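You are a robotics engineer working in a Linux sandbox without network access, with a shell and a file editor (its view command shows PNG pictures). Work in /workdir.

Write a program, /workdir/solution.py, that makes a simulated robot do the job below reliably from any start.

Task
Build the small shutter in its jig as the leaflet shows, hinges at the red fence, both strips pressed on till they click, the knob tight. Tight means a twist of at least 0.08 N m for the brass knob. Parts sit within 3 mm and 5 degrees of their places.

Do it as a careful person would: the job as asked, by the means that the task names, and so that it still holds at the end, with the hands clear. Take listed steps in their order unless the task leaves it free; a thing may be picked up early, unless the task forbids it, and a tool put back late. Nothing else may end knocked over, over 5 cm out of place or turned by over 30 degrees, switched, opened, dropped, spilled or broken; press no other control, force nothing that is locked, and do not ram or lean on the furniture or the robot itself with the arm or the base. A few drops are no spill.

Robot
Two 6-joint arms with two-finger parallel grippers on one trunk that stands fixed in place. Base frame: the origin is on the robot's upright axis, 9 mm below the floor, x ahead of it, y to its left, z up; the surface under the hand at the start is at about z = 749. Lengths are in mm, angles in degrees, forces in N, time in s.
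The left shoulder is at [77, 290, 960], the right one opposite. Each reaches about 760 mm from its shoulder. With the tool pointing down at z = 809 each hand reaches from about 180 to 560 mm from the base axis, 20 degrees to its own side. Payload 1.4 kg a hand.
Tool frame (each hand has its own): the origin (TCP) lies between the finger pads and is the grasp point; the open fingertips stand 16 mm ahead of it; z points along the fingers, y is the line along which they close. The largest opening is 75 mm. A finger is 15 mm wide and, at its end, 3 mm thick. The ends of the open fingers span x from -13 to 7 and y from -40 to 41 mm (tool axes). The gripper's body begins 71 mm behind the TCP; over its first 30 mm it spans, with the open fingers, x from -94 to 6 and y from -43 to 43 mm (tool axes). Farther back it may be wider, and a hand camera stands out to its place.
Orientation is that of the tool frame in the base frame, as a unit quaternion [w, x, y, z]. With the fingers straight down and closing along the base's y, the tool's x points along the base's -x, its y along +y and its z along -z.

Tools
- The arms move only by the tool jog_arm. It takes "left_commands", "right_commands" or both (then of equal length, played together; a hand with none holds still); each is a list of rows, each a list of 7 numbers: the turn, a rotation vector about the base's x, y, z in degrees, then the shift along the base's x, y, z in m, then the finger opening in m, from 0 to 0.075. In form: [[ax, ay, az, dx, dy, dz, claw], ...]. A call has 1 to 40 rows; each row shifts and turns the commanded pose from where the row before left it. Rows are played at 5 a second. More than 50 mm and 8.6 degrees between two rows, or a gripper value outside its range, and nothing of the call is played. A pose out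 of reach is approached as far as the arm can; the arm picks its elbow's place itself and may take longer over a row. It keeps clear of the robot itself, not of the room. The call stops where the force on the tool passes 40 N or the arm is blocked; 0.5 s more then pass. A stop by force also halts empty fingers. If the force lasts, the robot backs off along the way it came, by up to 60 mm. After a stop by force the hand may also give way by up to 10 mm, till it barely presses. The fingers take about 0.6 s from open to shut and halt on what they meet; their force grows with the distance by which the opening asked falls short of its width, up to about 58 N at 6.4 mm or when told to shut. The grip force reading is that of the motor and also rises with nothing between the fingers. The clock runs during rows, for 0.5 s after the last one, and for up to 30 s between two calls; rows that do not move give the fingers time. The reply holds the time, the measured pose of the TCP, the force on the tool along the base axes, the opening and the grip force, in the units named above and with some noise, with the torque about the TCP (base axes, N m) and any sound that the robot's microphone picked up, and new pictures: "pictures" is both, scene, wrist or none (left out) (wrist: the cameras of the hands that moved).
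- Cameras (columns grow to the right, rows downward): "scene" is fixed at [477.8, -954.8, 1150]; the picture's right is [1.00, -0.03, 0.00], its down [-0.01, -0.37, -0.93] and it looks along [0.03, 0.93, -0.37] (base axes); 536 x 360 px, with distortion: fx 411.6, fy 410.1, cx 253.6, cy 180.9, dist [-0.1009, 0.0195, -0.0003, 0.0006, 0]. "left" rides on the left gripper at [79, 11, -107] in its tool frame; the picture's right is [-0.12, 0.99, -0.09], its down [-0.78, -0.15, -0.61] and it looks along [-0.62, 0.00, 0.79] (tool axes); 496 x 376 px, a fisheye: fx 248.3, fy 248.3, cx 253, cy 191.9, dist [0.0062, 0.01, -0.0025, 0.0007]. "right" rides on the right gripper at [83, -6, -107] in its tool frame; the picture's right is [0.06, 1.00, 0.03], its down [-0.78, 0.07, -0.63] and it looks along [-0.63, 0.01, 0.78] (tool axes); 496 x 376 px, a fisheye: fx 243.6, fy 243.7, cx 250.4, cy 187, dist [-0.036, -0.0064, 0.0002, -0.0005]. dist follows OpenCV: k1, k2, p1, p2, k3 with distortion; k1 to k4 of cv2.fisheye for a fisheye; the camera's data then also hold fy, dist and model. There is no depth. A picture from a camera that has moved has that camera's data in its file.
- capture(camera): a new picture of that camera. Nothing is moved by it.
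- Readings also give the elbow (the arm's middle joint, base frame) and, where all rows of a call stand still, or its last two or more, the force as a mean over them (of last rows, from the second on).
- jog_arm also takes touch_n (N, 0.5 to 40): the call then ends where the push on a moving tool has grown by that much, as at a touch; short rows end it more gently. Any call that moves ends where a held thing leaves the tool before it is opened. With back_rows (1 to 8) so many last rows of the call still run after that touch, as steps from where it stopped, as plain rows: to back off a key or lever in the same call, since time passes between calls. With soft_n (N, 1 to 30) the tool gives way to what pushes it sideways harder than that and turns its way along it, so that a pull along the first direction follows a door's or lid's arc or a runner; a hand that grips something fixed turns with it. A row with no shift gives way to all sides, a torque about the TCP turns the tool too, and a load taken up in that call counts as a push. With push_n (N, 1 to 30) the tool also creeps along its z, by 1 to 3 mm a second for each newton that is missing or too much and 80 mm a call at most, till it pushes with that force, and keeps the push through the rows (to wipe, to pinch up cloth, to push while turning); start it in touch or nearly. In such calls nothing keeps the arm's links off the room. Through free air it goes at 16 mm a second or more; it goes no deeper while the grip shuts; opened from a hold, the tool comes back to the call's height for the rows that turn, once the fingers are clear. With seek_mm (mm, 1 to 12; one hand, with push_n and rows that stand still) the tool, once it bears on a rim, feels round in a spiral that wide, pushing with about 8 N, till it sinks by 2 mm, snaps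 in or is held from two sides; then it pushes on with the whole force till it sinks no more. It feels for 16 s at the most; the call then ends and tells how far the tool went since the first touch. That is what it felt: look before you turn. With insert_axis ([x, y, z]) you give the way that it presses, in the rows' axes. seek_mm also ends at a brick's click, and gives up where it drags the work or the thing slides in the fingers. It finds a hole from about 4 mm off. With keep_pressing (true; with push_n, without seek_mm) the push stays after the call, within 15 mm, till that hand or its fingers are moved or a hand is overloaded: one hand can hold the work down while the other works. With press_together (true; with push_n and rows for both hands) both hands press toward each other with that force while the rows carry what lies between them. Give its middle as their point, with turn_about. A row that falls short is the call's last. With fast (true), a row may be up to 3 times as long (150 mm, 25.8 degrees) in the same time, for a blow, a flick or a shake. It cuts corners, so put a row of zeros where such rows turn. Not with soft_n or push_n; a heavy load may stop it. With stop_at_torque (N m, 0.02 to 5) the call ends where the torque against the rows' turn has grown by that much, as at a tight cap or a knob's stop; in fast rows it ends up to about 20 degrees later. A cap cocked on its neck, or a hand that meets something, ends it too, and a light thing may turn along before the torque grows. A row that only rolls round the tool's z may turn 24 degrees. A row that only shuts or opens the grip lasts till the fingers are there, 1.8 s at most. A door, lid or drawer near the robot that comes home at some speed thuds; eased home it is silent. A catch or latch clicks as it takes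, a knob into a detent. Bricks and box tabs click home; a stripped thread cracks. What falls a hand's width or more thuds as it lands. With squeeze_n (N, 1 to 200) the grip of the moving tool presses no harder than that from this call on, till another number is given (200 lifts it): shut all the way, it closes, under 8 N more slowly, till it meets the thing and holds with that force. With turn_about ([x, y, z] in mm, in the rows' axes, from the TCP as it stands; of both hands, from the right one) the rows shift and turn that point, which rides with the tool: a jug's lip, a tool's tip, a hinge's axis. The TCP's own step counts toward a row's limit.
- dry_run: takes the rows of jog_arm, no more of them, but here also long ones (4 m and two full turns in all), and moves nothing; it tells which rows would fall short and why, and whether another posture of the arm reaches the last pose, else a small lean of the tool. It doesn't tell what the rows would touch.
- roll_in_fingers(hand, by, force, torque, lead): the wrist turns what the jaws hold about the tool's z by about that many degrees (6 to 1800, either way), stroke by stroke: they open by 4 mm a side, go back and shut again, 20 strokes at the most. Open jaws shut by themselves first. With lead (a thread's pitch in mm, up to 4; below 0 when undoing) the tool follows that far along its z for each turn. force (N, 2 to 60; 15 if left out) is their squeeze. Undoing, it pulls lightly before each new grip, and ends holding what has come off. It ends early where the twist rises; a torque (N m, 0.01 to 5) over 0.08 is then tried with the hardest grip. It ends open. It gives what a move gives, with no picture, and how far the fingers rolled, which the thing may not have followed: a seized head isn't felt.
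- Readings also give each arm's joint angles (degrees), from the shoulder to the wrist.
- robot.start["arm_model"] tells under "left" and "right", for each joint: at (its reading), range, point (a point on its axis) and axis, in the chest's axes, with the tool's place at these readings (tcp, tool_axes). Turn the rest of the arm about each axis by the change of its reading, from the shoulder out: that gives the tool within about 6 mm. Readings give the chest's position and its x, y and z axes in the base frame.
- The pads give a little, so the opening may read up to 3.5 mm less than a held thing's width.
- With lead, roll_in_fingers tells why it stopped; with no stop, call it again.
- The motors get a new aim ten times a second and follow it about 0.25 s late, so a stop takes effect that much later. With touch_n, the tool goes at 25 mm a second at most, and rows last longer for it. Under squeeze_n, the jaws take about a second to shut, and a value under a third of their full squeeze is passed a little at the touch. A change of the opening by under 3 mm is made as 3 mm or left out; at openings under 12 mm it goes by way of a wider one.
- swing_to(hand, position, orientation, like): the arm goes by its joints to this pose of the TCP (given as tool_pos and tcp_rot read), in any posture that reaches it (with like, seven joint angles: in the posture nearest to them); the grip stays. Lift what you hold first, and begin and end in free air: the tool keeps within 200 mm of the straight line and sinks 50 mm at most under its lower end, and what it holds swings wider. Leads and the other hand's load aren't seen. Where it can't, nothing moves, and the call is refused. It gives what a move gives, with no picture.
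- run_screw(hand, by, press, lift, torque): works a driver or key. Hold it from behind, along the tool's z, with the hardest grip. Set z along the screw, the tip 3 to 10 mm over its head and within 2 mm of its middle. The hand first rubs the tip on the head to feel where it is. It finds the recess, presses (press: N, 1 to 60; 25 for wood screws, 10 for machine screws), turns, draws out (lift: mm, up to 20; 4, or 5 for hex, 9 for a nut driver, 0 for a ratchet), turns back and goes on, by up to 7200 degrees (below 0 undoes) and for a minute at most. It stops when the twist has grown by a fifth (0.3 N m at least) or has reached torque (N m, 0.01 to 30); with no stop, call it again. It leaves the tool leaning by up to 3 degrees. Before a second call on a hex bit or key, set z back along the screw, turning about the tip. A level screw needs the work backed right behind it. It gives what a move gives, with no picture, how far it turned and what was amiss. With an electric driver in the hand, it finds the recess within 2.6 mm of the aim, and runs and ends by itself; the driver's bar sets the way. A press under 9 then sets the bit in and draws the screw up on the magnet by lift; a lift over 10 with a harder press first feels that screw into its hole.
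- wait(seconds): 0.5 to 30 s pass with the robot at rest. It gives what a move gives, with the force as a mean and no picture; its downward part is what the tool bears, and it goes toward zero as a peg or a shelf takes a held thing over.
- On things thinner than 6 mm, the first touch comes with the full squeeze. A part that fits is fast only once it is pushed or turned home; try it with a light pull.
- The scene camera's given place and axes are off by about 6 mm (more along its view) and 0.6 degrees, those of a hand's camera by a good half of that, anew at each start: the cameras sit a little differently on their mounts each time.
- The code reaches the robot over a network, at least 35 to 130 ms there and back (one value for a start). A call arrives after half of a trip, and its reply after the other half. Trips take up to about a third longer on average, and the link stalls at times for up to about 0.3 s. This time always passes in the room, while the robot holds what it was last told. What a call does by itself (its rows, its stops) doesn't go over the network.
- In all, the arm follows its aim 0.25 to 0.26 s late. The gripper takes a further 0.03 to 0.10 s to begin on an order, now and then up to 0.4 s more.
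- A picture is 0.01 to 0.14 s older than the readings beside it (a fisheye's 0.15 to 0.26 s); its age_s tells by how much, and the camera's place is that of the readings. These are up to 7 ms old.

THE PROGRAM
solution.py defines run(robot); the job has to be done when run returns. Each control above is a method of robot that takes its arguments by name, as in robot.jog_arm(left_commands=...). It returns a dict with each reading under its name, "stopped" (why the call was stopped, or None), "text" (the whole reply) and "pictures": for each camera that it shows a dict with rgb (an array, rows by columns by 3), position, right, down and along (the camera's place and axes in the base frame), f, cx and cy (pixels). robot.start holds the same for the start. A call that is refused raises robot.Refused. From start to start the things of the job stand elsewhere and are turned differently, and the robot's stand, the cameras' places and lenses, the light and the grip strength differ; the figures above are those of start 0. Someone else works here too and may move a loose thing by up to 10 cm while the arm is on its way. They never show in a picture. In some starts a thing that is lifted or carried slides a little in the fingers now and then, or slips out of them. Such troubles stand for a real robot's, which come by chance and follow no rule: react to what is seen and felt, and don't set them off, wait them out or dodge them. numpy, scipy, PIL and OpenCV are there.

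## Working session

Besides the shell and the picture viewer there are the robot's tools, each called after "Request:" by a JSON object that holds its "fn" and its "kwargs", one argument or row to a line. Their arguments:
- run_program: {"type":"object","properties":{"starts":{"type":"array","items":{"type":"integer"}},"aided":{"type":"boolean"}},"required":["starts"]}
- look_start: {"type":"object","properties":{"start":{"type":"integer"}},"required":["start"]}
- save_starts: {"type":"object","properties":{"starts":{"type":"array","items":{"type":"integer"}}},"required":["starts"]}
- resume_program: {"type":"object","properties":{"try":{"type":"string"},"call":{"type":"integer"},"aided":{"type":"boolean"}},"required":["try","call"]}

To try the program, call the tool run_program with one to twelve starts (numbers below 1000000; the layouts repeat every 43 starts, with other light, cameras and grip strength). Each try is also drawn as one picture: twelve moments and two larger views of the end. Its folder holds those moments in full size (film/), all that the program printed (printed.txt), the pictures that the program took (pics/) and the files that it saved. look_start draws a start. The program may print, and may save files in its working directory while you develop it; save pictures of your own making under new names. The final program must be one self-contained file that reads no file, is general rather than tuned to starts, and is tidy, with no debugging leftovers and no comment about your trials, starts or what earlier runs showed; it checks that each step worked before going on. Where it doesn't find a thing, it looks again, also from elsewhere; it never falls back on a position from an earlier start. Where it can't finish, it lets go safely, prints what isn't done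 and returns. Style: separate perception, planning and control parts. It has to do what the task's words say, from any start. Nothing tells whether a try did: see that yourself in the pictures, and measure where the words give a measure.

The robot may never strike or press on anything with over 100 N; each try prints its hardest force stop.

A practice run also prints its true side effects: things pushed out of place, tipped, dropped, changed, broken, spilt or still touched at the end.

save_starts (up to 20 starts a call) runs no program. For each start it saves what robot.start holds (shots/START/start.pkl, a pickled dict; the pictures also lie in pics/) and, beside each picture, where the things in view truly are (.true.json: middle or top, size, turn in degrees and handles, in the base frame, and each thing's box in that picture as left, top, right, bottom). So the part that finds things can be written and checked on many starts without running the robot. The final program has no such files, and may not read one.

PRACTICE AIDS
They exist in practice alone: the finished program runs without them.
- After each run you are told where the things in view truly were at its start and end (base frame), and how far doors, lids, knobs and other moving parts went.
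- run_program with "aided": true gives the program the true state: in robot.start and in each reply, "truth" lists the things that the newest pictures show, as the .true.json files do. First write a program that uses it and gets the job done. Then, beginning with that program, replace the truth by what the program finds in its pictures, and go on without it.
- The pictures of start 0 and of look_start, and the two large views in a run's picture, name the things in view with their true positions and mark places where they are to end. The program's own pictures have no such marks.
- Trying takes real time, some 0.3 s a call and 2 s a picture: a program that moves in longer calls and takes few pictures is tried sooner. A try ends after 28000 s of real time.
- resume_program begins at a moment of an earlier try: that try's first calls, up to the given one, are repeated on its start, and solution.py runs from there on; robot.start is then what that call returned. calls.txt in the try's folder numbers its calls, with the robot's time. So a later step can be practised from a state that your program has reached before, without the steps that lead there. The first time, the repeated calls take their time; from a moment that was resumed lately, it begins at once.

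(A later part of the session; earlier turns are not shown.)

```bash
cd /workdir && cat src/i_job.py && cat tools/ed.py
```

```text
class Job:
    """Works through the leaflet. After any trouble it goes on from what is then known about the bench."""
    MOVES_PER_PART = 16

    def __init__(self, robot):
        self.robot, self.scene = robot, Scene(robot.start)
        self.arms = {hand: Arm(robot, self.scene, hand) for hand in HANDS}
        self.survey = Survey(self.scene, self.arms, robot.start)
        self.handling = Handling(self.scene, self.arms, self.survey)
        self.steps = leaflet_steps(self.scene)
        self.seats = [seat for step in self.steps for seat in step]
        self.misses = self.misses_at_grasp = 0

    def build(self):
        self.survey.find_kit()
        for step in self.steps:
            self.misses = 0
            for _ in range(self.MOVES_PER_PART * len(step)):
                if all(seat.done for seat in step):
                    break
                self.attempt(self.advance, step)
            else:
                raise Trouble('too many tries at one step')

    def attempt(self, action, *arguments):
        try:
            action(*arguments)
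        except (Trouble, self.robot.Refused) as trouble:
            trace('!trouble', trouble)
            self.misses += 1
            for thing in self.scene.known():
                if thing is getattr(trouble, 'thing', None) or thing.held and thing.parent.gap < 1.5:
                    self.forget(thing)
            for arm in self.arms.values():
                if arm.opening == 0 and all(thing.parent is not arm.tool for thing in self.scene.things):
                    arm.grip(arm.tool.gap + 14)
            self.handling.back_off()

    def forget(self, thing):
        self.scene.attach(thing, self.scene.table)
        thing.found = False
        for seat in self.seats:
            if seat.thing is thing:
                seat.thing, seat.fast = None, False

    def recover(self, thing, step):
        """Finds a thing again. It may have fallen into a seat, and stays there if that is one of this step's."""
        seats = [seat for seat in self.seats if seat.kind == thing.kind and not seat.thing]
        self.survey.search(thing, [thing.pose] + [self.scene.jig.pose @ seat.resting for seat in seats])
        for seat, symmetry in itertools.product(seats, symmetries(thing.kind)):
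            if seat in step and seat.holds(thing, thing.pose @ symmetry):
                self.scene.relabel(thing, symmetry)
                return self.handling.accept(thing, seat)

    def advance(self, step):
        """Does the next thing that a step needs."""
        for thing in self.scene.things:
            if not thing.found:
                return self.recover(thing, step)
        for seat in step:
            if seat.thing and not seat.done:
                return self.handling.tighten(seat) if seat.kind == 'knob' else self.handling.press(seat)
        seated = [seat.thing for seat in self.seats]
        pairs = [(thing, seat) for seat in step if not seat.thing
                 for thing in self.scene.all(seat.kind) if thing not in seated]
        knob = self.scene.all('knob')[0], self.seats[-1]
        held = [pair for pair in pairs + [knob] if pair[0].held]
        if knob not in pairs and held in ([], [knob]):
            transfer = Transfer(self.scene, *knob)
            move = (held or not transfer.direct()) and transfer.by_stopover()
            if move:
                return self.make(move)
        regrasp = held and self.misses - self.misses_at_grasp == 3
        moves = [Transfer(self.scene, *pair, self.misses).best(regrasp) for pair in held or pairs]
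        trace('moves', [round(m.cost, 1) if m else None for m in moves])
        if any(moves):
            return self.make(min(filter(None, moves), key=lambda move: move.cost))
        if held:
            raise Trouble('nowhere to put the %s' % held[0][0].kind)
        drags = [plan_drag(self.scene, thing) for thing in {thing for thing, _ in pairs}]
        if not any(drags):
            raise Trouble('the %s is out of reach' % pairs[0][0].kind)
        drag = min(filter(None, drags), key=lambda plan: plan.cost)
        return self.handling.drag(drag.thing, drag)

    def make(self, move):
        trace('move', move.thing.kind, move.cost, move.thing.held, move.take.hand, move.put.hand, bool(move.passing), move.seated)
        if move.passing or not move.thing.held:
            self.misses_at_grasp, self.handling.watch.places = self.misses, []
        if not move.thing.held:
            self.handling.take(move.thing, move.take)
        elif move.passing:
            self.handling.pass_on(move.thing, *move.passing)
        elif move.seated:
            self.handling.insert(move.thing, move.put, move.seat)
        else:
            self.handling.set_down(move.thing, move.put)

    def inspect(self):
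        """Takes a last look at the work. A part that isn't seen in its seat doesn't count."""
        scene, watch = self.scene, self.handling.watch
        things = [seat.thing for seat in self.seats if seat.thing]
        matches = dict.fromkeys(things, Match())
        for hand in HANDS * bool(things):
            if watch.post(hand, scene.jig, [scene.jig.pose @ shift(y=y) for y in (-STILE_Y, STILE_Y)]):
                seen = scene.track(self.arms[hand].look(), [scene.jig] + things)
                matches = {thing: match + seen[thing] for thing, match in matches.items()}
            self.survey.park(hand)
        trace('inspected', ' '.join('%d/%d' % (m.seen, m.total) for m in matches.values()))
        for thing, match in matches.items():
            if match.total > 30 and match.share < 0.25:
                self.forget(thing)

    def finish(self):
        """Leaves the hands empty and clear of the work, and tells what isn't done."""
        for thing in self.scene.things:
            if thing.held:
                self.attempt(self.handling.abandon, thing)
        self.attempt(self.inspect)
        for hand in HANDS * 2:
            self.attempt(self.survey.park, hand)
        undone = [seat.name for seat in self.seats if not seat.done]
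        print('Not done: %s.' % ', '.join(undone) if undone else 'The shutter is built.')


def run(robot):
    job = Job(robot)
    try:
        job.build()
    except (Trouble, robot.Refused) as trouble:
        print('Giving up: %s.' % trouble)
    job.finish()
import glob
def sub(f,a,b,n=1):
    p=glob.glob(f'/workdir/src/{f}_*.py')[0]; s=open(p).read(); assert s.count(a)>=1,('missing',a[:60]); assert n!=1 or s.count(a)==1,('multi',a[:60]); open(p,'w').write(s.replace(a,b))
def span(f,a,z,b):
    p=glob.glob(f'/workdir/src/{f}_*.py')[0]; s=open(p).read(); assert s.count(a)==1,('count',s.count(a),a); i=s.index(a); j=s.index(z,i+len(a)) if z else len(s); open(p,'w').write(s[:i]+b+s[j:])
```

```bash
cd /workdir && cat src/b_perception.py
```

```text
# ======================================================================================================================
# Perception: pictures, one filter for the places of things and the errors of the arms, and finding things
# ======================================================================================================================


def read_joints(hand, reply):
    """The joint angles of a reply in this file's convention, sharpened by the tool position read with them."""
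    joints = np.array(reply[hand + '_joint angles'], float)[[0, 1, 3, 4, 5, 6]] - [0, 0, 0, 0, 90, 0]
    if hand == 'left':
        joints[[0, 4, 5]] *= -1
    frames = joint_frames(hand, joints)
    at = frames[6][:3, 3]
    rates = (adjoint(shift(*-at)) @ joint_twists(frames))[:3]
    return joints + rates.T @ np.linalg.solve(rates @ rates.T + 8 * np.eye(3), reply[hand + '_tool_pos'] - at)


def resample(image, pixels, order=cv2.INTER_LINEAR):
    """The image at a two-dimensional array of pixel positions."""
    return cv2.remap(image, pixels.astype(np.float32), None, order)


class Lens:
    def __init__(self, picture):
        self.focal = np.array([picture['f'], picture.get('fy', picture['f'])])
        self.centre = np.array([picture['cx'], picture['cy']])
        self.bend = np.r_[picture['dist'][::-1], 1]
        self.size = picture['rgb'].shape[:2]

    def project(self, points):
        radius = np.hypot(points[..., 0], points[..., 1]) + 1e-9
        angle = np.minimum(np.arctan2(radius, points[..., 2]), 1.6)
        return points[..., :2] * (angle * np.polyval(self.bend, angle ** 2) / radius)[..., None] * self.focal + self.centre

    def clear_field(self, bodies):
        """The pixels inside the lens's circle that none of the bodies (posed in the camera frame) covers."""
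        covered = np.ones(self.size, np.uint8)
        cv2.circle(covered, np.int32(self.centre), self.size[1] // 2 - 5, 0, -1)
        for shape, pose in bodies:
            for corners in shape.corners:
                ends = apply(pose, corners)
                points = np.linspace(ends[:, None], ends[None], 7).reshape(-1, 3)
                points = points[unit(points)[:, 2] > 0.25]
                if len(points) > 2 and norm(ends).min() > 35:
                    cv2.fillConvexPoly(covered, cv2.convexHull(np.int32(self.project(points).round())), 1)
        covered[[0, -1]] = 1
        return 1 - cv2.dilate(covered, np.ones((7, 7), np.uint8))


class View:
    """A picture of a hand camera, with the posture of both arms when it was taken."""

    def __init__(self, hand, picture, joints, gaps):
        self.hand, self.joints, self.gaps, self.picture = hand, joints, gaps, picture
        red, green, blue = cv2.split(cv2.GaussianBlur(picture['rgb'].astype(np.float32), (0, 0), 0.7) + 12)
        light = 0.3 * red + 0.59 * green + 0.11 * blue
        self.tones = cv2.merge([np.log(light), np.log(green * blue) / 2 - np.log(red), light, (green + blue) / 2 - red])
        self.blueness, self.burnt = np.log(blue / green), np.uint8(light > 258)
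        self.clear = None

    def slopes(self, blur):
        """Steps of lightness and coolness, indexed by tone, row, column and direction."""
        soft = cv2.GaussianBlur(self.tones[..., :2], (0, 0), blur)
        steps = np.stack([cv2.Sobel(soft, -1, 1, 0), cv2.Sobel(soft, -1, 0, 1)], -1) * (2.5 * blur / 8)
        return np.ascontiguousarray(steps.transpose(2, 0, 1, 3))

    def steps_across(self, edges, pixels, reach=6.0):
        """For each edge sample, where the picture steps along its normal in the expected sense, and how strongly.

        Wood in deep shadow has no colour, so a large step in lightness also counts as one in coolness.
        """
        offsets = np.arange(-reach - 1, reach + 1.01, 0.5)
        line = pixels[:, None] + offsets[:, None] * edges.normal[:, None]
        along = edges.normal[:, None, ::-1] * [1.1, -1.1]
        profile = sum(resample(self.tones, line + k * along, cv2.INTER_CUBIC) for k in (-1, 0, 1)) / 3
        change = profile[:, 2:] - profile[:, :-2]
        size = np.hypot(change[..., 2], change[..., 3])
        before, here, after = size[:, :-2], size[:, 1:-1], size[:, 2:]
        expected = change[np.arange(len(pixels)), 1:-1, edges.tone] * edges.sense[:, None]
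        expected = np.maximum(expected, change[:, 1:-1, 0] * edges.sense[:, None] - 0.18)
        strength = np.minimum(here / (profile[:, 2:-2, 2].clip(0) + 30), 0.15)
        strength *= (here > before) & (here >= after) & ((expected > 0.025) | (edges.sense[:, None] == 0)) & (strength > 0.02)
        fraction = (after - before) / np.maximum(2 * here - before - after, 1e-6)
        return offsets[2:-2] + 0.25 * fraction.clip(-1, 1), strength


class Node:
    """A frame whose pose in its parent is estimated by the scene's filter."""

    def __init__(self, scene, parent, local, spread):
        self.scene, self.parent, self.local = scene, parent, local
        self.block = scene.enrol(self, spread)

    @property
    def pose(self):
        return self.parent.pose @ self.local if self.parent else self.local

    def own_twists(self):
        return adjoint(self.pose)

    def twists(self):
        """How this frame moves in the base frame with each number of the filter's state."""
        matrix = self.parent.twists() if self.parent else np.zeros((6, len(self.scene.doubt)))
        matrix[:, self.block] = self.own_twists()
        return matrix

    def nudge(self, change):
        self.local = self.local @ from_twist(change)


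class Thing(Node):
    def __init__(self, scene, kind):
        super().__init__(scene, scene.table, np.eye(4), np.zeros(6))
        self.kind, self.shape, self.found = kind, SHAPES[kind], False

    @property
    def half(self):
        return self.shape.half * self.scene.scale

    @property
    def held(self):
        return isinstance(self.parent, Tool)

    def body(self, pose=None):
        return self.shape, (self.pose if pose is None else pose) @ np.diag([self.scene.scale] * 3 + [1])


class Tool(Node):
    """Where a hand truly is: each joint has a fixed offset, sags under weight and has some play.

    As the elbow comes straight, the whole arm also strays by some millimetres.
    """
    PLAY = np.array([0.12, 0.06, 0.06, 0.09, 0.08, 0.08, 4.5, 4.5, 3.0])

    def __init__(self, scene, hand, joints, palm):
        self.hand, self.joints, self.palm, self.gap, self.cache = hand, joints, palm, OPEN, (None, None, None)
        shoulder = Node(scene, None, shift(*SHOULDER[hand]) @ turn('y', -1), [1.2, 1.2, 1.5, 0.2, 0.35, 0.1])
        super().__init__(scene, shoulder, np.r_[np.zeros(6), 0, 0.06, 0.045, 0.3, 0.55, 1.1, 0 * self.PLAY],
                         [0.45, 0.3, 0.3, 2.4, 1.9, 2.2, 0, 0.02, 0.02, 0.12, 0.15, 0.4, *self.PLAY])

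    def errors(self, joints):
        return self.local[:6] + self.local[6:12] * weight_torques(joint_frames(self.hand, joints)) + self.local[12:18]

    @staticmethod
    def straying(joints):
        return turn('z', joints[0])[:3, :3] * np.interp(joints[2], (22, 28, 40, 56), (1.4, 1, 0.45, 0))

    def frames_at(self, joints):
        mount = shift(*self.straying(joints) @ self.local[18:]) @ self.parent.pose @ shift(*-SHOULDER[self.hand])
        return [mount @ frame for frame in joint_frames(self.hand, joints + self.errors(joints))]

    def roughly_for(self, poses):
        return backward(self.hand, shift(*SHOULDER[self.hand]) @ inv(self.parent.pose) @ poses) - self.local[:6]

    def joints_for(self, pose):
        """The readings at which the tool truly has this pose."""
        joints = self.roughly_for(pose)
        for _ in range(3):
            true = self.roughly_for(shift(*-self.straying(joints) @ self.local[18:]) @ pose) + self.local[:6]
            joints = true - self.errors(joints)
        return joints

    @property
    def frames(self):
        if self.cache[0] is not self.joints or self.cache[1] is not self.local:
            self.cache = self.joints, self.local, self.frames_at(self.joints)
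        return self.cache[2]

    @property
    def pose(self):
        return self.frames[6]

    def hand_bodies(self, pose, gap):
        return [(FINGERS[side], pose @ shift(y=side * gap / 2)) for side in (-1, 1)] + [(self.palm, pose)]

    def arm_bodies(self, frames, gap):
        """The shapes and poses of the hand and of the links behind it."""
        return self.hand_bodies(frames[6], gap) + [(WRIST_MOTORS, frames[4]), (FOREARM_TUBE, frames[3])]

    def bodies(self):
        return self.arm_bodies(self.frames, self.gap)

    def own_twists(self):
        twists = joint_twists(self.frames)
        return np.c_[twists, twists * weight_torques(self.frames), twists, np.eye(6, 3) @ self.straying(self.joints)]

    def nudge(self, change):
        self.local = self.local + change

    def follow(self, joints, gap):
        """Takes new readings; what was known about the play fades as the joints move."""
        moved = np.abs(joints - self.joints)
        keep = np.exp(-np.r_[moved / 15, [moved[2] / 40] * 3] - norm(moved) / 100)
        play = np.arange(self.block.start + 12, self.block.stop)
        self.joints, self.gap, self.local = joints, gap, self.local * np.r_[np.ones(12), keep]
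        doubt = self.scene.doubt
        doubt[play] *= keep[:, None]
        doubt[:, play] *= keep
        doubt[play, play] += (1 - keep ** 2) * self.PLAY ** 2


class Match:
    """How many samples of a thing's long and of its short edges were in view, and how many of them were seen."""

    def __init__(self, counts=(0, 0, 0, 0)):
        self.counts = np.array(counts, float)
        self.long, self.long_seen, self.short, self.short_seen = counts
        self.total, self.seen = self.long + self.short, self.long_seen + self.short_seen
        self.share = self.seen / max(self.total, 1)
        self.score = self.seen - 0.45 * self.total

    def __add__(self, other):
        return Match(self.counts + other.counts)


class Scene:
    """All that is believed about the bench and the arms, with one covariance; its first number is the kit's size."""

    def __init__(self, start):
        self.scale, self.doubt, self.nodes = 1.0, np.array([[0.025 ** 2]]), []
        self.random = np.random.default_rng(0)
        self.table = Node(self, None, shift(z=740.0), [0, 0, 9, 0, 0, 0])
        self.tools, self.cameras, self.lenses, self.grey = {}, {}, {}, dict.fromkeys(HANDS, 0.0)
        for hand in HANDS:
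            picture = start['pictures'][hand]
            joints, given = read_joints(hand, start), shift(*picture['position'])
            given[:3, :3] = Rotation.from_matrix(np.c_[picture['right'], picture['down'], picture['along']]).as_matrix()
            mount = inv(forward(hand, joints)) @ given
            self.tools[hand] = Tool(self, hand, joints, palm_shape(mount))
            self.cameras[hand] = Node(self, self.tools[hand], mount, [2.5, 2.5, 3.5, 0.2, 0.2, 0.2])
            self.lenses[hand] = Lens(picture)
        first_joints = [tool.block.start for tool in self.tools.values()]
        self.doubt[np.ix_(first_joints, first_joints)] += SHARED_SWING_ERROR ** 2
        self.things = [Thing(self, kind) for kind in list(SHAPES) + ['cross rail'] + ['slat'] * 7]
        self.jig, self.bench = self.all('jig')[0], None

    def all(self, *kinds):
        return [thing for thing in self.things if thing.kind.endswith(kinds)]

    def known(self):
        return [thing for thing in self.things if thing.found]

    def mark_bench(self):
        """Notes the outline of all that is known, in the jig's frame: within it there surely is bench."""
        points = np.vstack([apply(inv(self.jig.pose) @ thing.body()[1], thing.shape.points) for thing in self.known()])
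        self.bench = points[ConvexHull(points[:, :2]).vertices]

    # ---- the filter

    def enrol(self, node, spread):
        block = slice(len(self.doubt), len(self.doubt) + len(spread))
        self.doubt = np.pad(self.doubt, (0, len(spread)))
        self.doubt[block, block] = np.diag(np.square(spread))
        self.nodes.append(node)
        return block

    def nudge(self, change):
        self.scale += change[0]
        for node in self.nodes:
            if change[node.block].any():
                node.nudge(change[node.block])

    def save(self):
        return self.scale, self.doubt.copy(), [dict(vars(node)) for node in self.nodes]

    def restore(self, saved):
        self.scale, self.doubt = saved[0], saved[1].copy()
        for node, fields in zip(self.nodes, saved[2]):
            vars(node).update(fields)

    def put(self, thing, parent, local, spread):
        """Believes a thing to be at this pose in its parent; the spread is given along the thing's own axes."""
        thing.parent, thing.local, thing.found = parent, local, True
        grows = local[:3, 3] * ([0, 0, 1] if parent is self.table else isinstance(parent, Thing))
        relation = np.zeros((6, len(self.doubt)))
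        relation[:3, 0] = grows @ local[:3, :3] / self.scale
        self.relate(thing, relation)
        self.loosen(thing, spread)

    def relate(self, thing, relation):
        self.doubt[thing.block] = relation @ self.doubt
        self.doubt[:, thing.block] = self.doubt @ relation.T

    def loosen(self, thing, spread, frame=None):
        """Allows that a thing has moved by about this much, along its own axes or those of the given frame."""
        motion = np.diag(spread) if frame is None else adjoint(inv(thing.pose) @ frame) * spread
        self.doubt[thing.block, thing.block] += motion @ motion.T

    def attach(self, thing, parent):
        """Lets a thing ride with another parent from where it is."""
        self.relate(thing, adjoint(inv(thing.pose)) @ (thing.twists() - parent.twists()))
        thing.parent, thing.local = parent, inv(parent.pose) @ thing.pose

    def relabel(self, thing, symmetry):
        """Describes a thing by another of its frames that look alike."""
        self.relate(thing, adjoint(inv(symmetry)) @ np.eye(len(self.doubt))[thing.block])
        thing.local = thing.local @ symmetry

    def spread(self, thing, other):
        """The standard deviation of a thing's pose against another frame, along the thing's axes."""
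        relation = adjoint(inv(thing.pose)) @ (thing.twists() - other.twists())
        return np.sqrt(np.abs(np.diag(relation @ self.doubt @ relation.T)))

    def constrain(self, thing, parent, local, spread):
        """Takes in that a thing must be about at this pose in the given frame."""
        relation = adjoint(inv(thing.pose)) @ (thing.twists() - parent.twists())
        gain = self.doubt @ relation.T @ inv(relation @ self.doubt @ relation.T + np.diag(np.square(spread)))
        self.nudge(gain @ to_twist(inv(thing.pose) @ parent.pose @ local))
        self.doubt -= gain @ relation @ self.doubt

    # ---- what a picture should show

    def enter(self, view):
        """Sets the arms as they were for this view and gives the pose of its camera."""
        for hand in HANDS:
            self.tools[hand].follow(view.joints[hand], view.gaps[hand])
        camera = self.cameras[view.hand].pose
        if view.clear is None:
            bodies = self.tools[view.hand].bodies()[:3] + self.tools[OTHER[view.hand]].bodies() + [(CHEST, shift())]
            view.clear = self.lenses[view.hand].clear_field([(shape, inv(camera) @ pose) for shape, pose in bodies])
        return camera

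    def cast(self, origin, rays):
        """What each ray meets first: how far along, which material and the normal there."""
        depth = (self.table.pose[2, 3] - origin[2]) / np.minimum(rays[:, 2], -1e-6)
        material, normal = np.full(len(rays), WOOD), np.tile([0.0, 0, 1], (len(rays), 1))
        for thing in self.known():
            shape, pose = thing.body()
            back = inv(pose)
            index, along, piece, facing = shape.cast(apply(back, origin), rays @ back[:3, :3].T)
            nearer = along < depth[index]
            index = index[nearer]
            depth[index], material[index] = along[nearer], shape.material[piece[nearer]]
            normal[index] = unit(facing[nearer] @ pose[:3, :3].T)
        return depth, material, normal

    def edges_at(self, hand, points, tangents):
        """Pixels and pixel normals of edge points in the camera frame, and how the pixels move with a twist there."""
        lens = self.lenses[hand]
        pixels = lens.project(points)
        slide = np.stack([lens.project(points + step) - pixels for step in 0.01 * np.eye(3)], -1) * 100
        direction = np.einsum('nij,nj->ni', slide, tangents)
        spin = np.radians(np.cross(points[:, None], slide))
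        return pixels, unit(direction)[:, ::-1] * [-1, 1], np.concatenate([slide, spin], -1)

    def outline(self, view, things, short=True):
        """The samples of the things' edges that should show in a view, and the step in tone to expect at each."""
        camera = self.enter(view)
        eye, rows = camera[:3, 3], []
        for number, thing in enumerate(things):
            pose, samples = inv(camera) @ thing.pose, thing.shape.samples
            rows.append(np.c_[apply(pose, samples[:, :3] * self.scale), samples[:, 3:6] @ pose[:3, :3].T,
                              samples[:, 6:], samples[:, :3] @ pose[:3, :3].T, np.full(len(samples), number)])
        rows = np.vstack(rows)
        across = np.cross(rows[:, 3:6], unit(rows[:, :3]))
        rows[:, :3] += self.scale * rows[:, 6:7] * unit(across)
        in_view = resample(view.clear, self.lenses[view.hand].project(rows[:, None, :3]), cv2.INTER_NEAREST)[:, 0]
        rows = rows[(in_view > 0) & (norm(across) > 0.3) & (norm(rows[:, :3]) < 620) & (short | (rows[:, 8] > 40))]
        rays = rows[:, :3] @ camera[:3, :3].T
        rows = rows[(1 - self.cast(eye, rays)[0]) * norm(rays) < 0.8 + rows[:, 6]]

        points, count = rows[:, :3], len(rows)
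        pixels, normal, motion = self.edges_at(view.hand, points, rows[:, 3:6])
        aside = unit(np.cross(rows[:, 3:6], points))
        aside *= 2.2 / np.einsum('ni,nij,nj->n', normal, motion[..., :3], aside)[:, None]
        rays = np.vstack([points - aside, points + aside]) @ camera[:3, :3].T
        depth, material, facing = self.cast(eye, rays)
        away = (depth[:, None] * rays).reshape(2, count, 3) - points @ camera[:3, :3].T
        material, facing = material.reshape(2, count), facing.reshape(2, count, 3)
        adjoins = (np.abs((away * facing).sum(-1)) < 0.2 + rows[:, 6] + (rows[:, 8] < 2.5)) & (norm(away) < 25)
        is_hole = rows[:, 7] >= 0
        material[1, is_hole & (material[1] == GREEN)] = DARK
        light = LIGHTNESS[material] + 0.7 * facing[..., 2].clip(0) - 0.25 * ~adjoins
        lighter, cooler = light[1] - light[0], COOLNESS[material[1]] - COOLNESS[material[0]]
        tone = (np.abs(cooler) > 0.3).astype(int)
        step = np.where(tone, cooler, lighter)
        in_front = ~adjoins & (depth.reshape(2, count) < 1) & (facing[..., 2] < 0.99)
        shiny = (material == BRASS).sum(0) == 1
        use = adjoins.any(0) & ((np.abs(step) > 0.17) | shiny) & ~in_front.any(0) & (material != BRASS).any(0)
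        tone[shiny], step[shiny] = 0, 0
        use &= ~((rows[:, 6] > 0) & adjoins.all(0) & (material[0] == material[1]))
        beside = np.int32(pixels + [-2 * normal, 2 * normal] + 0.5).clip(0, np.array(view.burnt.T.shape) - 1)
        burnt = view.burnt[beside[..., 1], beside[..., 0]].sum(0)
        step[(burnt == 1) & (tone == 1)] = 0
        use &= burnt < 2

        owner = rows[:, 12].astype(int)
        moves = np.zeros((count, 2, 6 * len(things) + 2))
        for number in range(len(things)):
            moves[owner == number, :, 6 * number:6 * number + 6] = motion[owner == number]
        moves[..., -2] = np.einsum('nij,nj->ni', motion[..., :3], rows[:, 9:12])
        moves[..., -1] = normal * -np.sign(lighter)[:, None]
        return SimpleNamespace(pixels=pixels[use], normal=normal[use], moves=moves[use], tone=tone[use],
                               sense=np.sign(step[use]), owner=owner[use], short=rows[use, 8] < 40,
                               trust=np.where((adjoins & (facing[..., 2] > 0.9) & (material != WOOD)).any(0), 1, 0.4)[use])

    # ---- fitting it to the picture

    def align_roughly(self, view, edges, prior):
        """Searches the uncertain directions at random, on blurred pictures, for the best overlay of the edges."""
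        values, vectors = np.linalg.eigh(prior)
        root = vectors * np.sqrt(values.clip(0))
        some = self.random.permutation(len(edges.pixels))[:350]
        moves = edges.moves[some] @ root
        normal = edges.normal[some]
        if np.percentile(norm(np.einsum('ni,nik->nk', normal, moves)), 97) < 1.5:
            return np.zeros(len(prior))
        modes = np.linalg.svd(moves.reshape(-1, len(prior)), full_matrices=False)[2][:6]
        moves, sense = moves @ modes.T, edges.sense[some, None]
        mean, scatter, limit = np.zeros(len(modes)), 1.5 * np.eye(len(modes)), np.array(view.clear.shape[::-1]) - 1
        for blur, count in ((3.5, 900), (2.5, 400), (1.7, 300), (1.2, 200), (1.0, 200)):
            tries = np.vstack([mean, 0 * mean, self.random.multivariate_normal(mean, scatter, count)])
            u, v = np.clip(edges.pixels[some, :, None] + moves @ tries.T + 0.5, 0, limit[:, None]).astype(int).swapaxes(0, 1)
            steps = np.einsum('nti,ni->nt', view.slopes(blur)[edges.tone[some, None], v, u], normal)
            steps = np.where(sense, steps * sense, np.abs(steps))
            fit = np.where(view.clear[v, u], np.tanh(steps.clip(0) / 0.25), 0.3) * (1 + edges.tone[some, None])
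            best = tries[np.argsort(0.004 * norm(tries) ** 2 - fit.mean(0))[:count // 25]]
            mean, scatter = best[:3].mean(0), 1.2 * np.cov(best.T) + 0.1 * scatter
        return root @ modes.T @ best[0]

    @staticmethod
    def align_finely(view, edges, prior, drawn_at, guess):
        """Robust least squares on the edges. Gives their information, its vector and which samples were seen."""
        rates = np.einsum('ni,nik->nk', edges.normal, edges.moves)
        offsets, strength = view.steps_across(edges, edges.pixels + edges.moves @ (guess - drawn_at))
        offsets += (rates @ guess)[:, None]
        every = np.arange(len(rates))
        for width in (2.5, 2.0, 1.5, 1.2, 1.0, 0.8, 0.8):
            miss = offsets - (rates @ guess)[:, None]
            choice = (strength * np.exp(-0.5 * (miss / (width + 0.5)) ** 2)).argmax(1)
            miss = np.where(strength[every, choice] > 0, miss[every, choice], 99)
            weight = edges.trust * (strength[every, choice] / 0.1).clip(0, 1) / (1 + (miss / width) ** 2) ** 2
            seen = np.exp(-(miss / 1.2) ** 4)
            if width < 1:
                weight *= (np.bincount(edges.owner, seen) > 0.35 * np.bincount(edges.owner) + 2)[edges.owner]
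            weighted = rates.T * weight / (0.7 * width) ** 2
            information, vector = weighted @ rates, weighted @ offsets[every, choice]
            guess = prior @ np.linalg.solve(np.eye(len(prior)) + information @ prior, vector)
        return information, vector, seen

    def absorb(self, view, draw, relation, noise):
        """One filter update from the edges that draw() predicts; relation ties their motion to the state."""
        prior = relation @ self.doubt @ relation.T + noise
        change = np.zeros(len(self.doubt))
        for attempt in range(3):
            edges = draw()
            if len(edges.pixels) < 6:
                self.nudge(-change)
                return edges, np.zeros(len(edges.pixels))
            drawn_at = relation @ change
            guess = drawn_at if attempt else self.align_roughly(view, edges, prior)
            information, vector, seen = self.align_finely(view, edges, prior, drawn_at, guess)
            gain = self.doubt @ relation.T @ inv(np.eye(len(prior)) + information @ prior)
            self.nudge(gain @ vector - change)
            change = gain @ vector
            if np.abs(edges.moves @ (relation @ change - drawn_at)).max() < 2.5:
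                break
        self.doubt -= gain @ information @ relation @ self.doubt
        self.doubt = (self.doubt + self.doubt.T) / 2
        return edges, seen

    def track(self, view, things, short=True):
        """Corrects the belief by the outlines of these things in a view, and tells how well each matched."""
        camera = self.enter(view)
        size = 6 * len(things) + 2
        relation, noise = np.zeros((size, len(self.doubt))), np.zeros((size, size))
        relation[-2, 0], noise[-1, -1] = 1, 0.25 ** 2
        camera_twists = self.cameras[view.hand].twists()
        for number, thing in enumerate(things):
            block = slice(6 * number, 6 * number + 6)
            relation[block] = adjoint(inv(camera)) @ (thing.twists() - camera_twists)
            seen_as = inv(camera) @ thing.pose
            blur = (0.1 + norm(seen_as[:3, 3]) / 1500) * MODEL_ROUGHNESS.get(thing.kind, 1)
            motion = adjoint(seen_as) * blur * np.r_[1, 1, 1, 40 / thing.half[[1, 0, 0]].clip(12)]
            noise[block, block] = motion @ motion.T
        edges, seen = self.absorb(view, lambda: self.outline(view, things, short), relation, noise)
        matches = {}
        for number, thing in enumerate(things):
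            long, short = (edges.owner == number) & ~edges.short, (edges.owner == number) & edges.short
            matches[thing] = Match((long.sum(), seen[long].sum(), short.sum(), seen[short].sum()))
        return matches

    def calibrate_mount(self, view):
        """Finds where the camera sits on the hand from the outline of the open fingers."""
        self.enter(view)
        camera, half_gap = self.cameras[view.hand], view.gaps[view.hand] / 2
        rows = np.vstack([Shape().line(a, b) for a, b in zip(FINGER_OUTLINE, FINGER_OUTLINE[1:])])
        points, tangents = rows[:, :3] + [0, half_gap, 0], rows[:, 3:6]
        points, tangents = np.r_[points, points * [1, -1, 1]], np.r_[tangents, tangents * [-1, 1, -1]]
        ones = np.ones(len(points), int)

        def draw():
            back = inv(camera.local)
            pixels, normal, moves = self.edges_at(view.hand, apply(back, points), tangents @ back[:3, :3].T)
            return SimpleNamespace(pixels=pixels, normal=normal, moves=moves, tone=0 * ones, sense=ones,
                                   owner=0 * ones, trust=2 * ones)

        view.clear = np.ones_like(view.clear)
        self.absorb(view, draw, -np.eye(len(self.doubt))[camera.block], np.diag([0.02, 0.02, 0.1, 0, 0, 0]))
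        view.clear = None
        on_fingers = [(6, y, z) for y in range(-30, 31, 10) for z in (-74, -78, -82)]
        self.grey[view.hand] = self.lenses[view.hand].project(apply(inv(camera.local), on_fingers))


SHARED_SWING_ERROR = 1.4
MODEL_ROUGHNESS = {'jig': 2, 'knob': 2, 'rack': 6}
FITTINGS = ('jig', 'rack', 'rest', 'leaflet')
```

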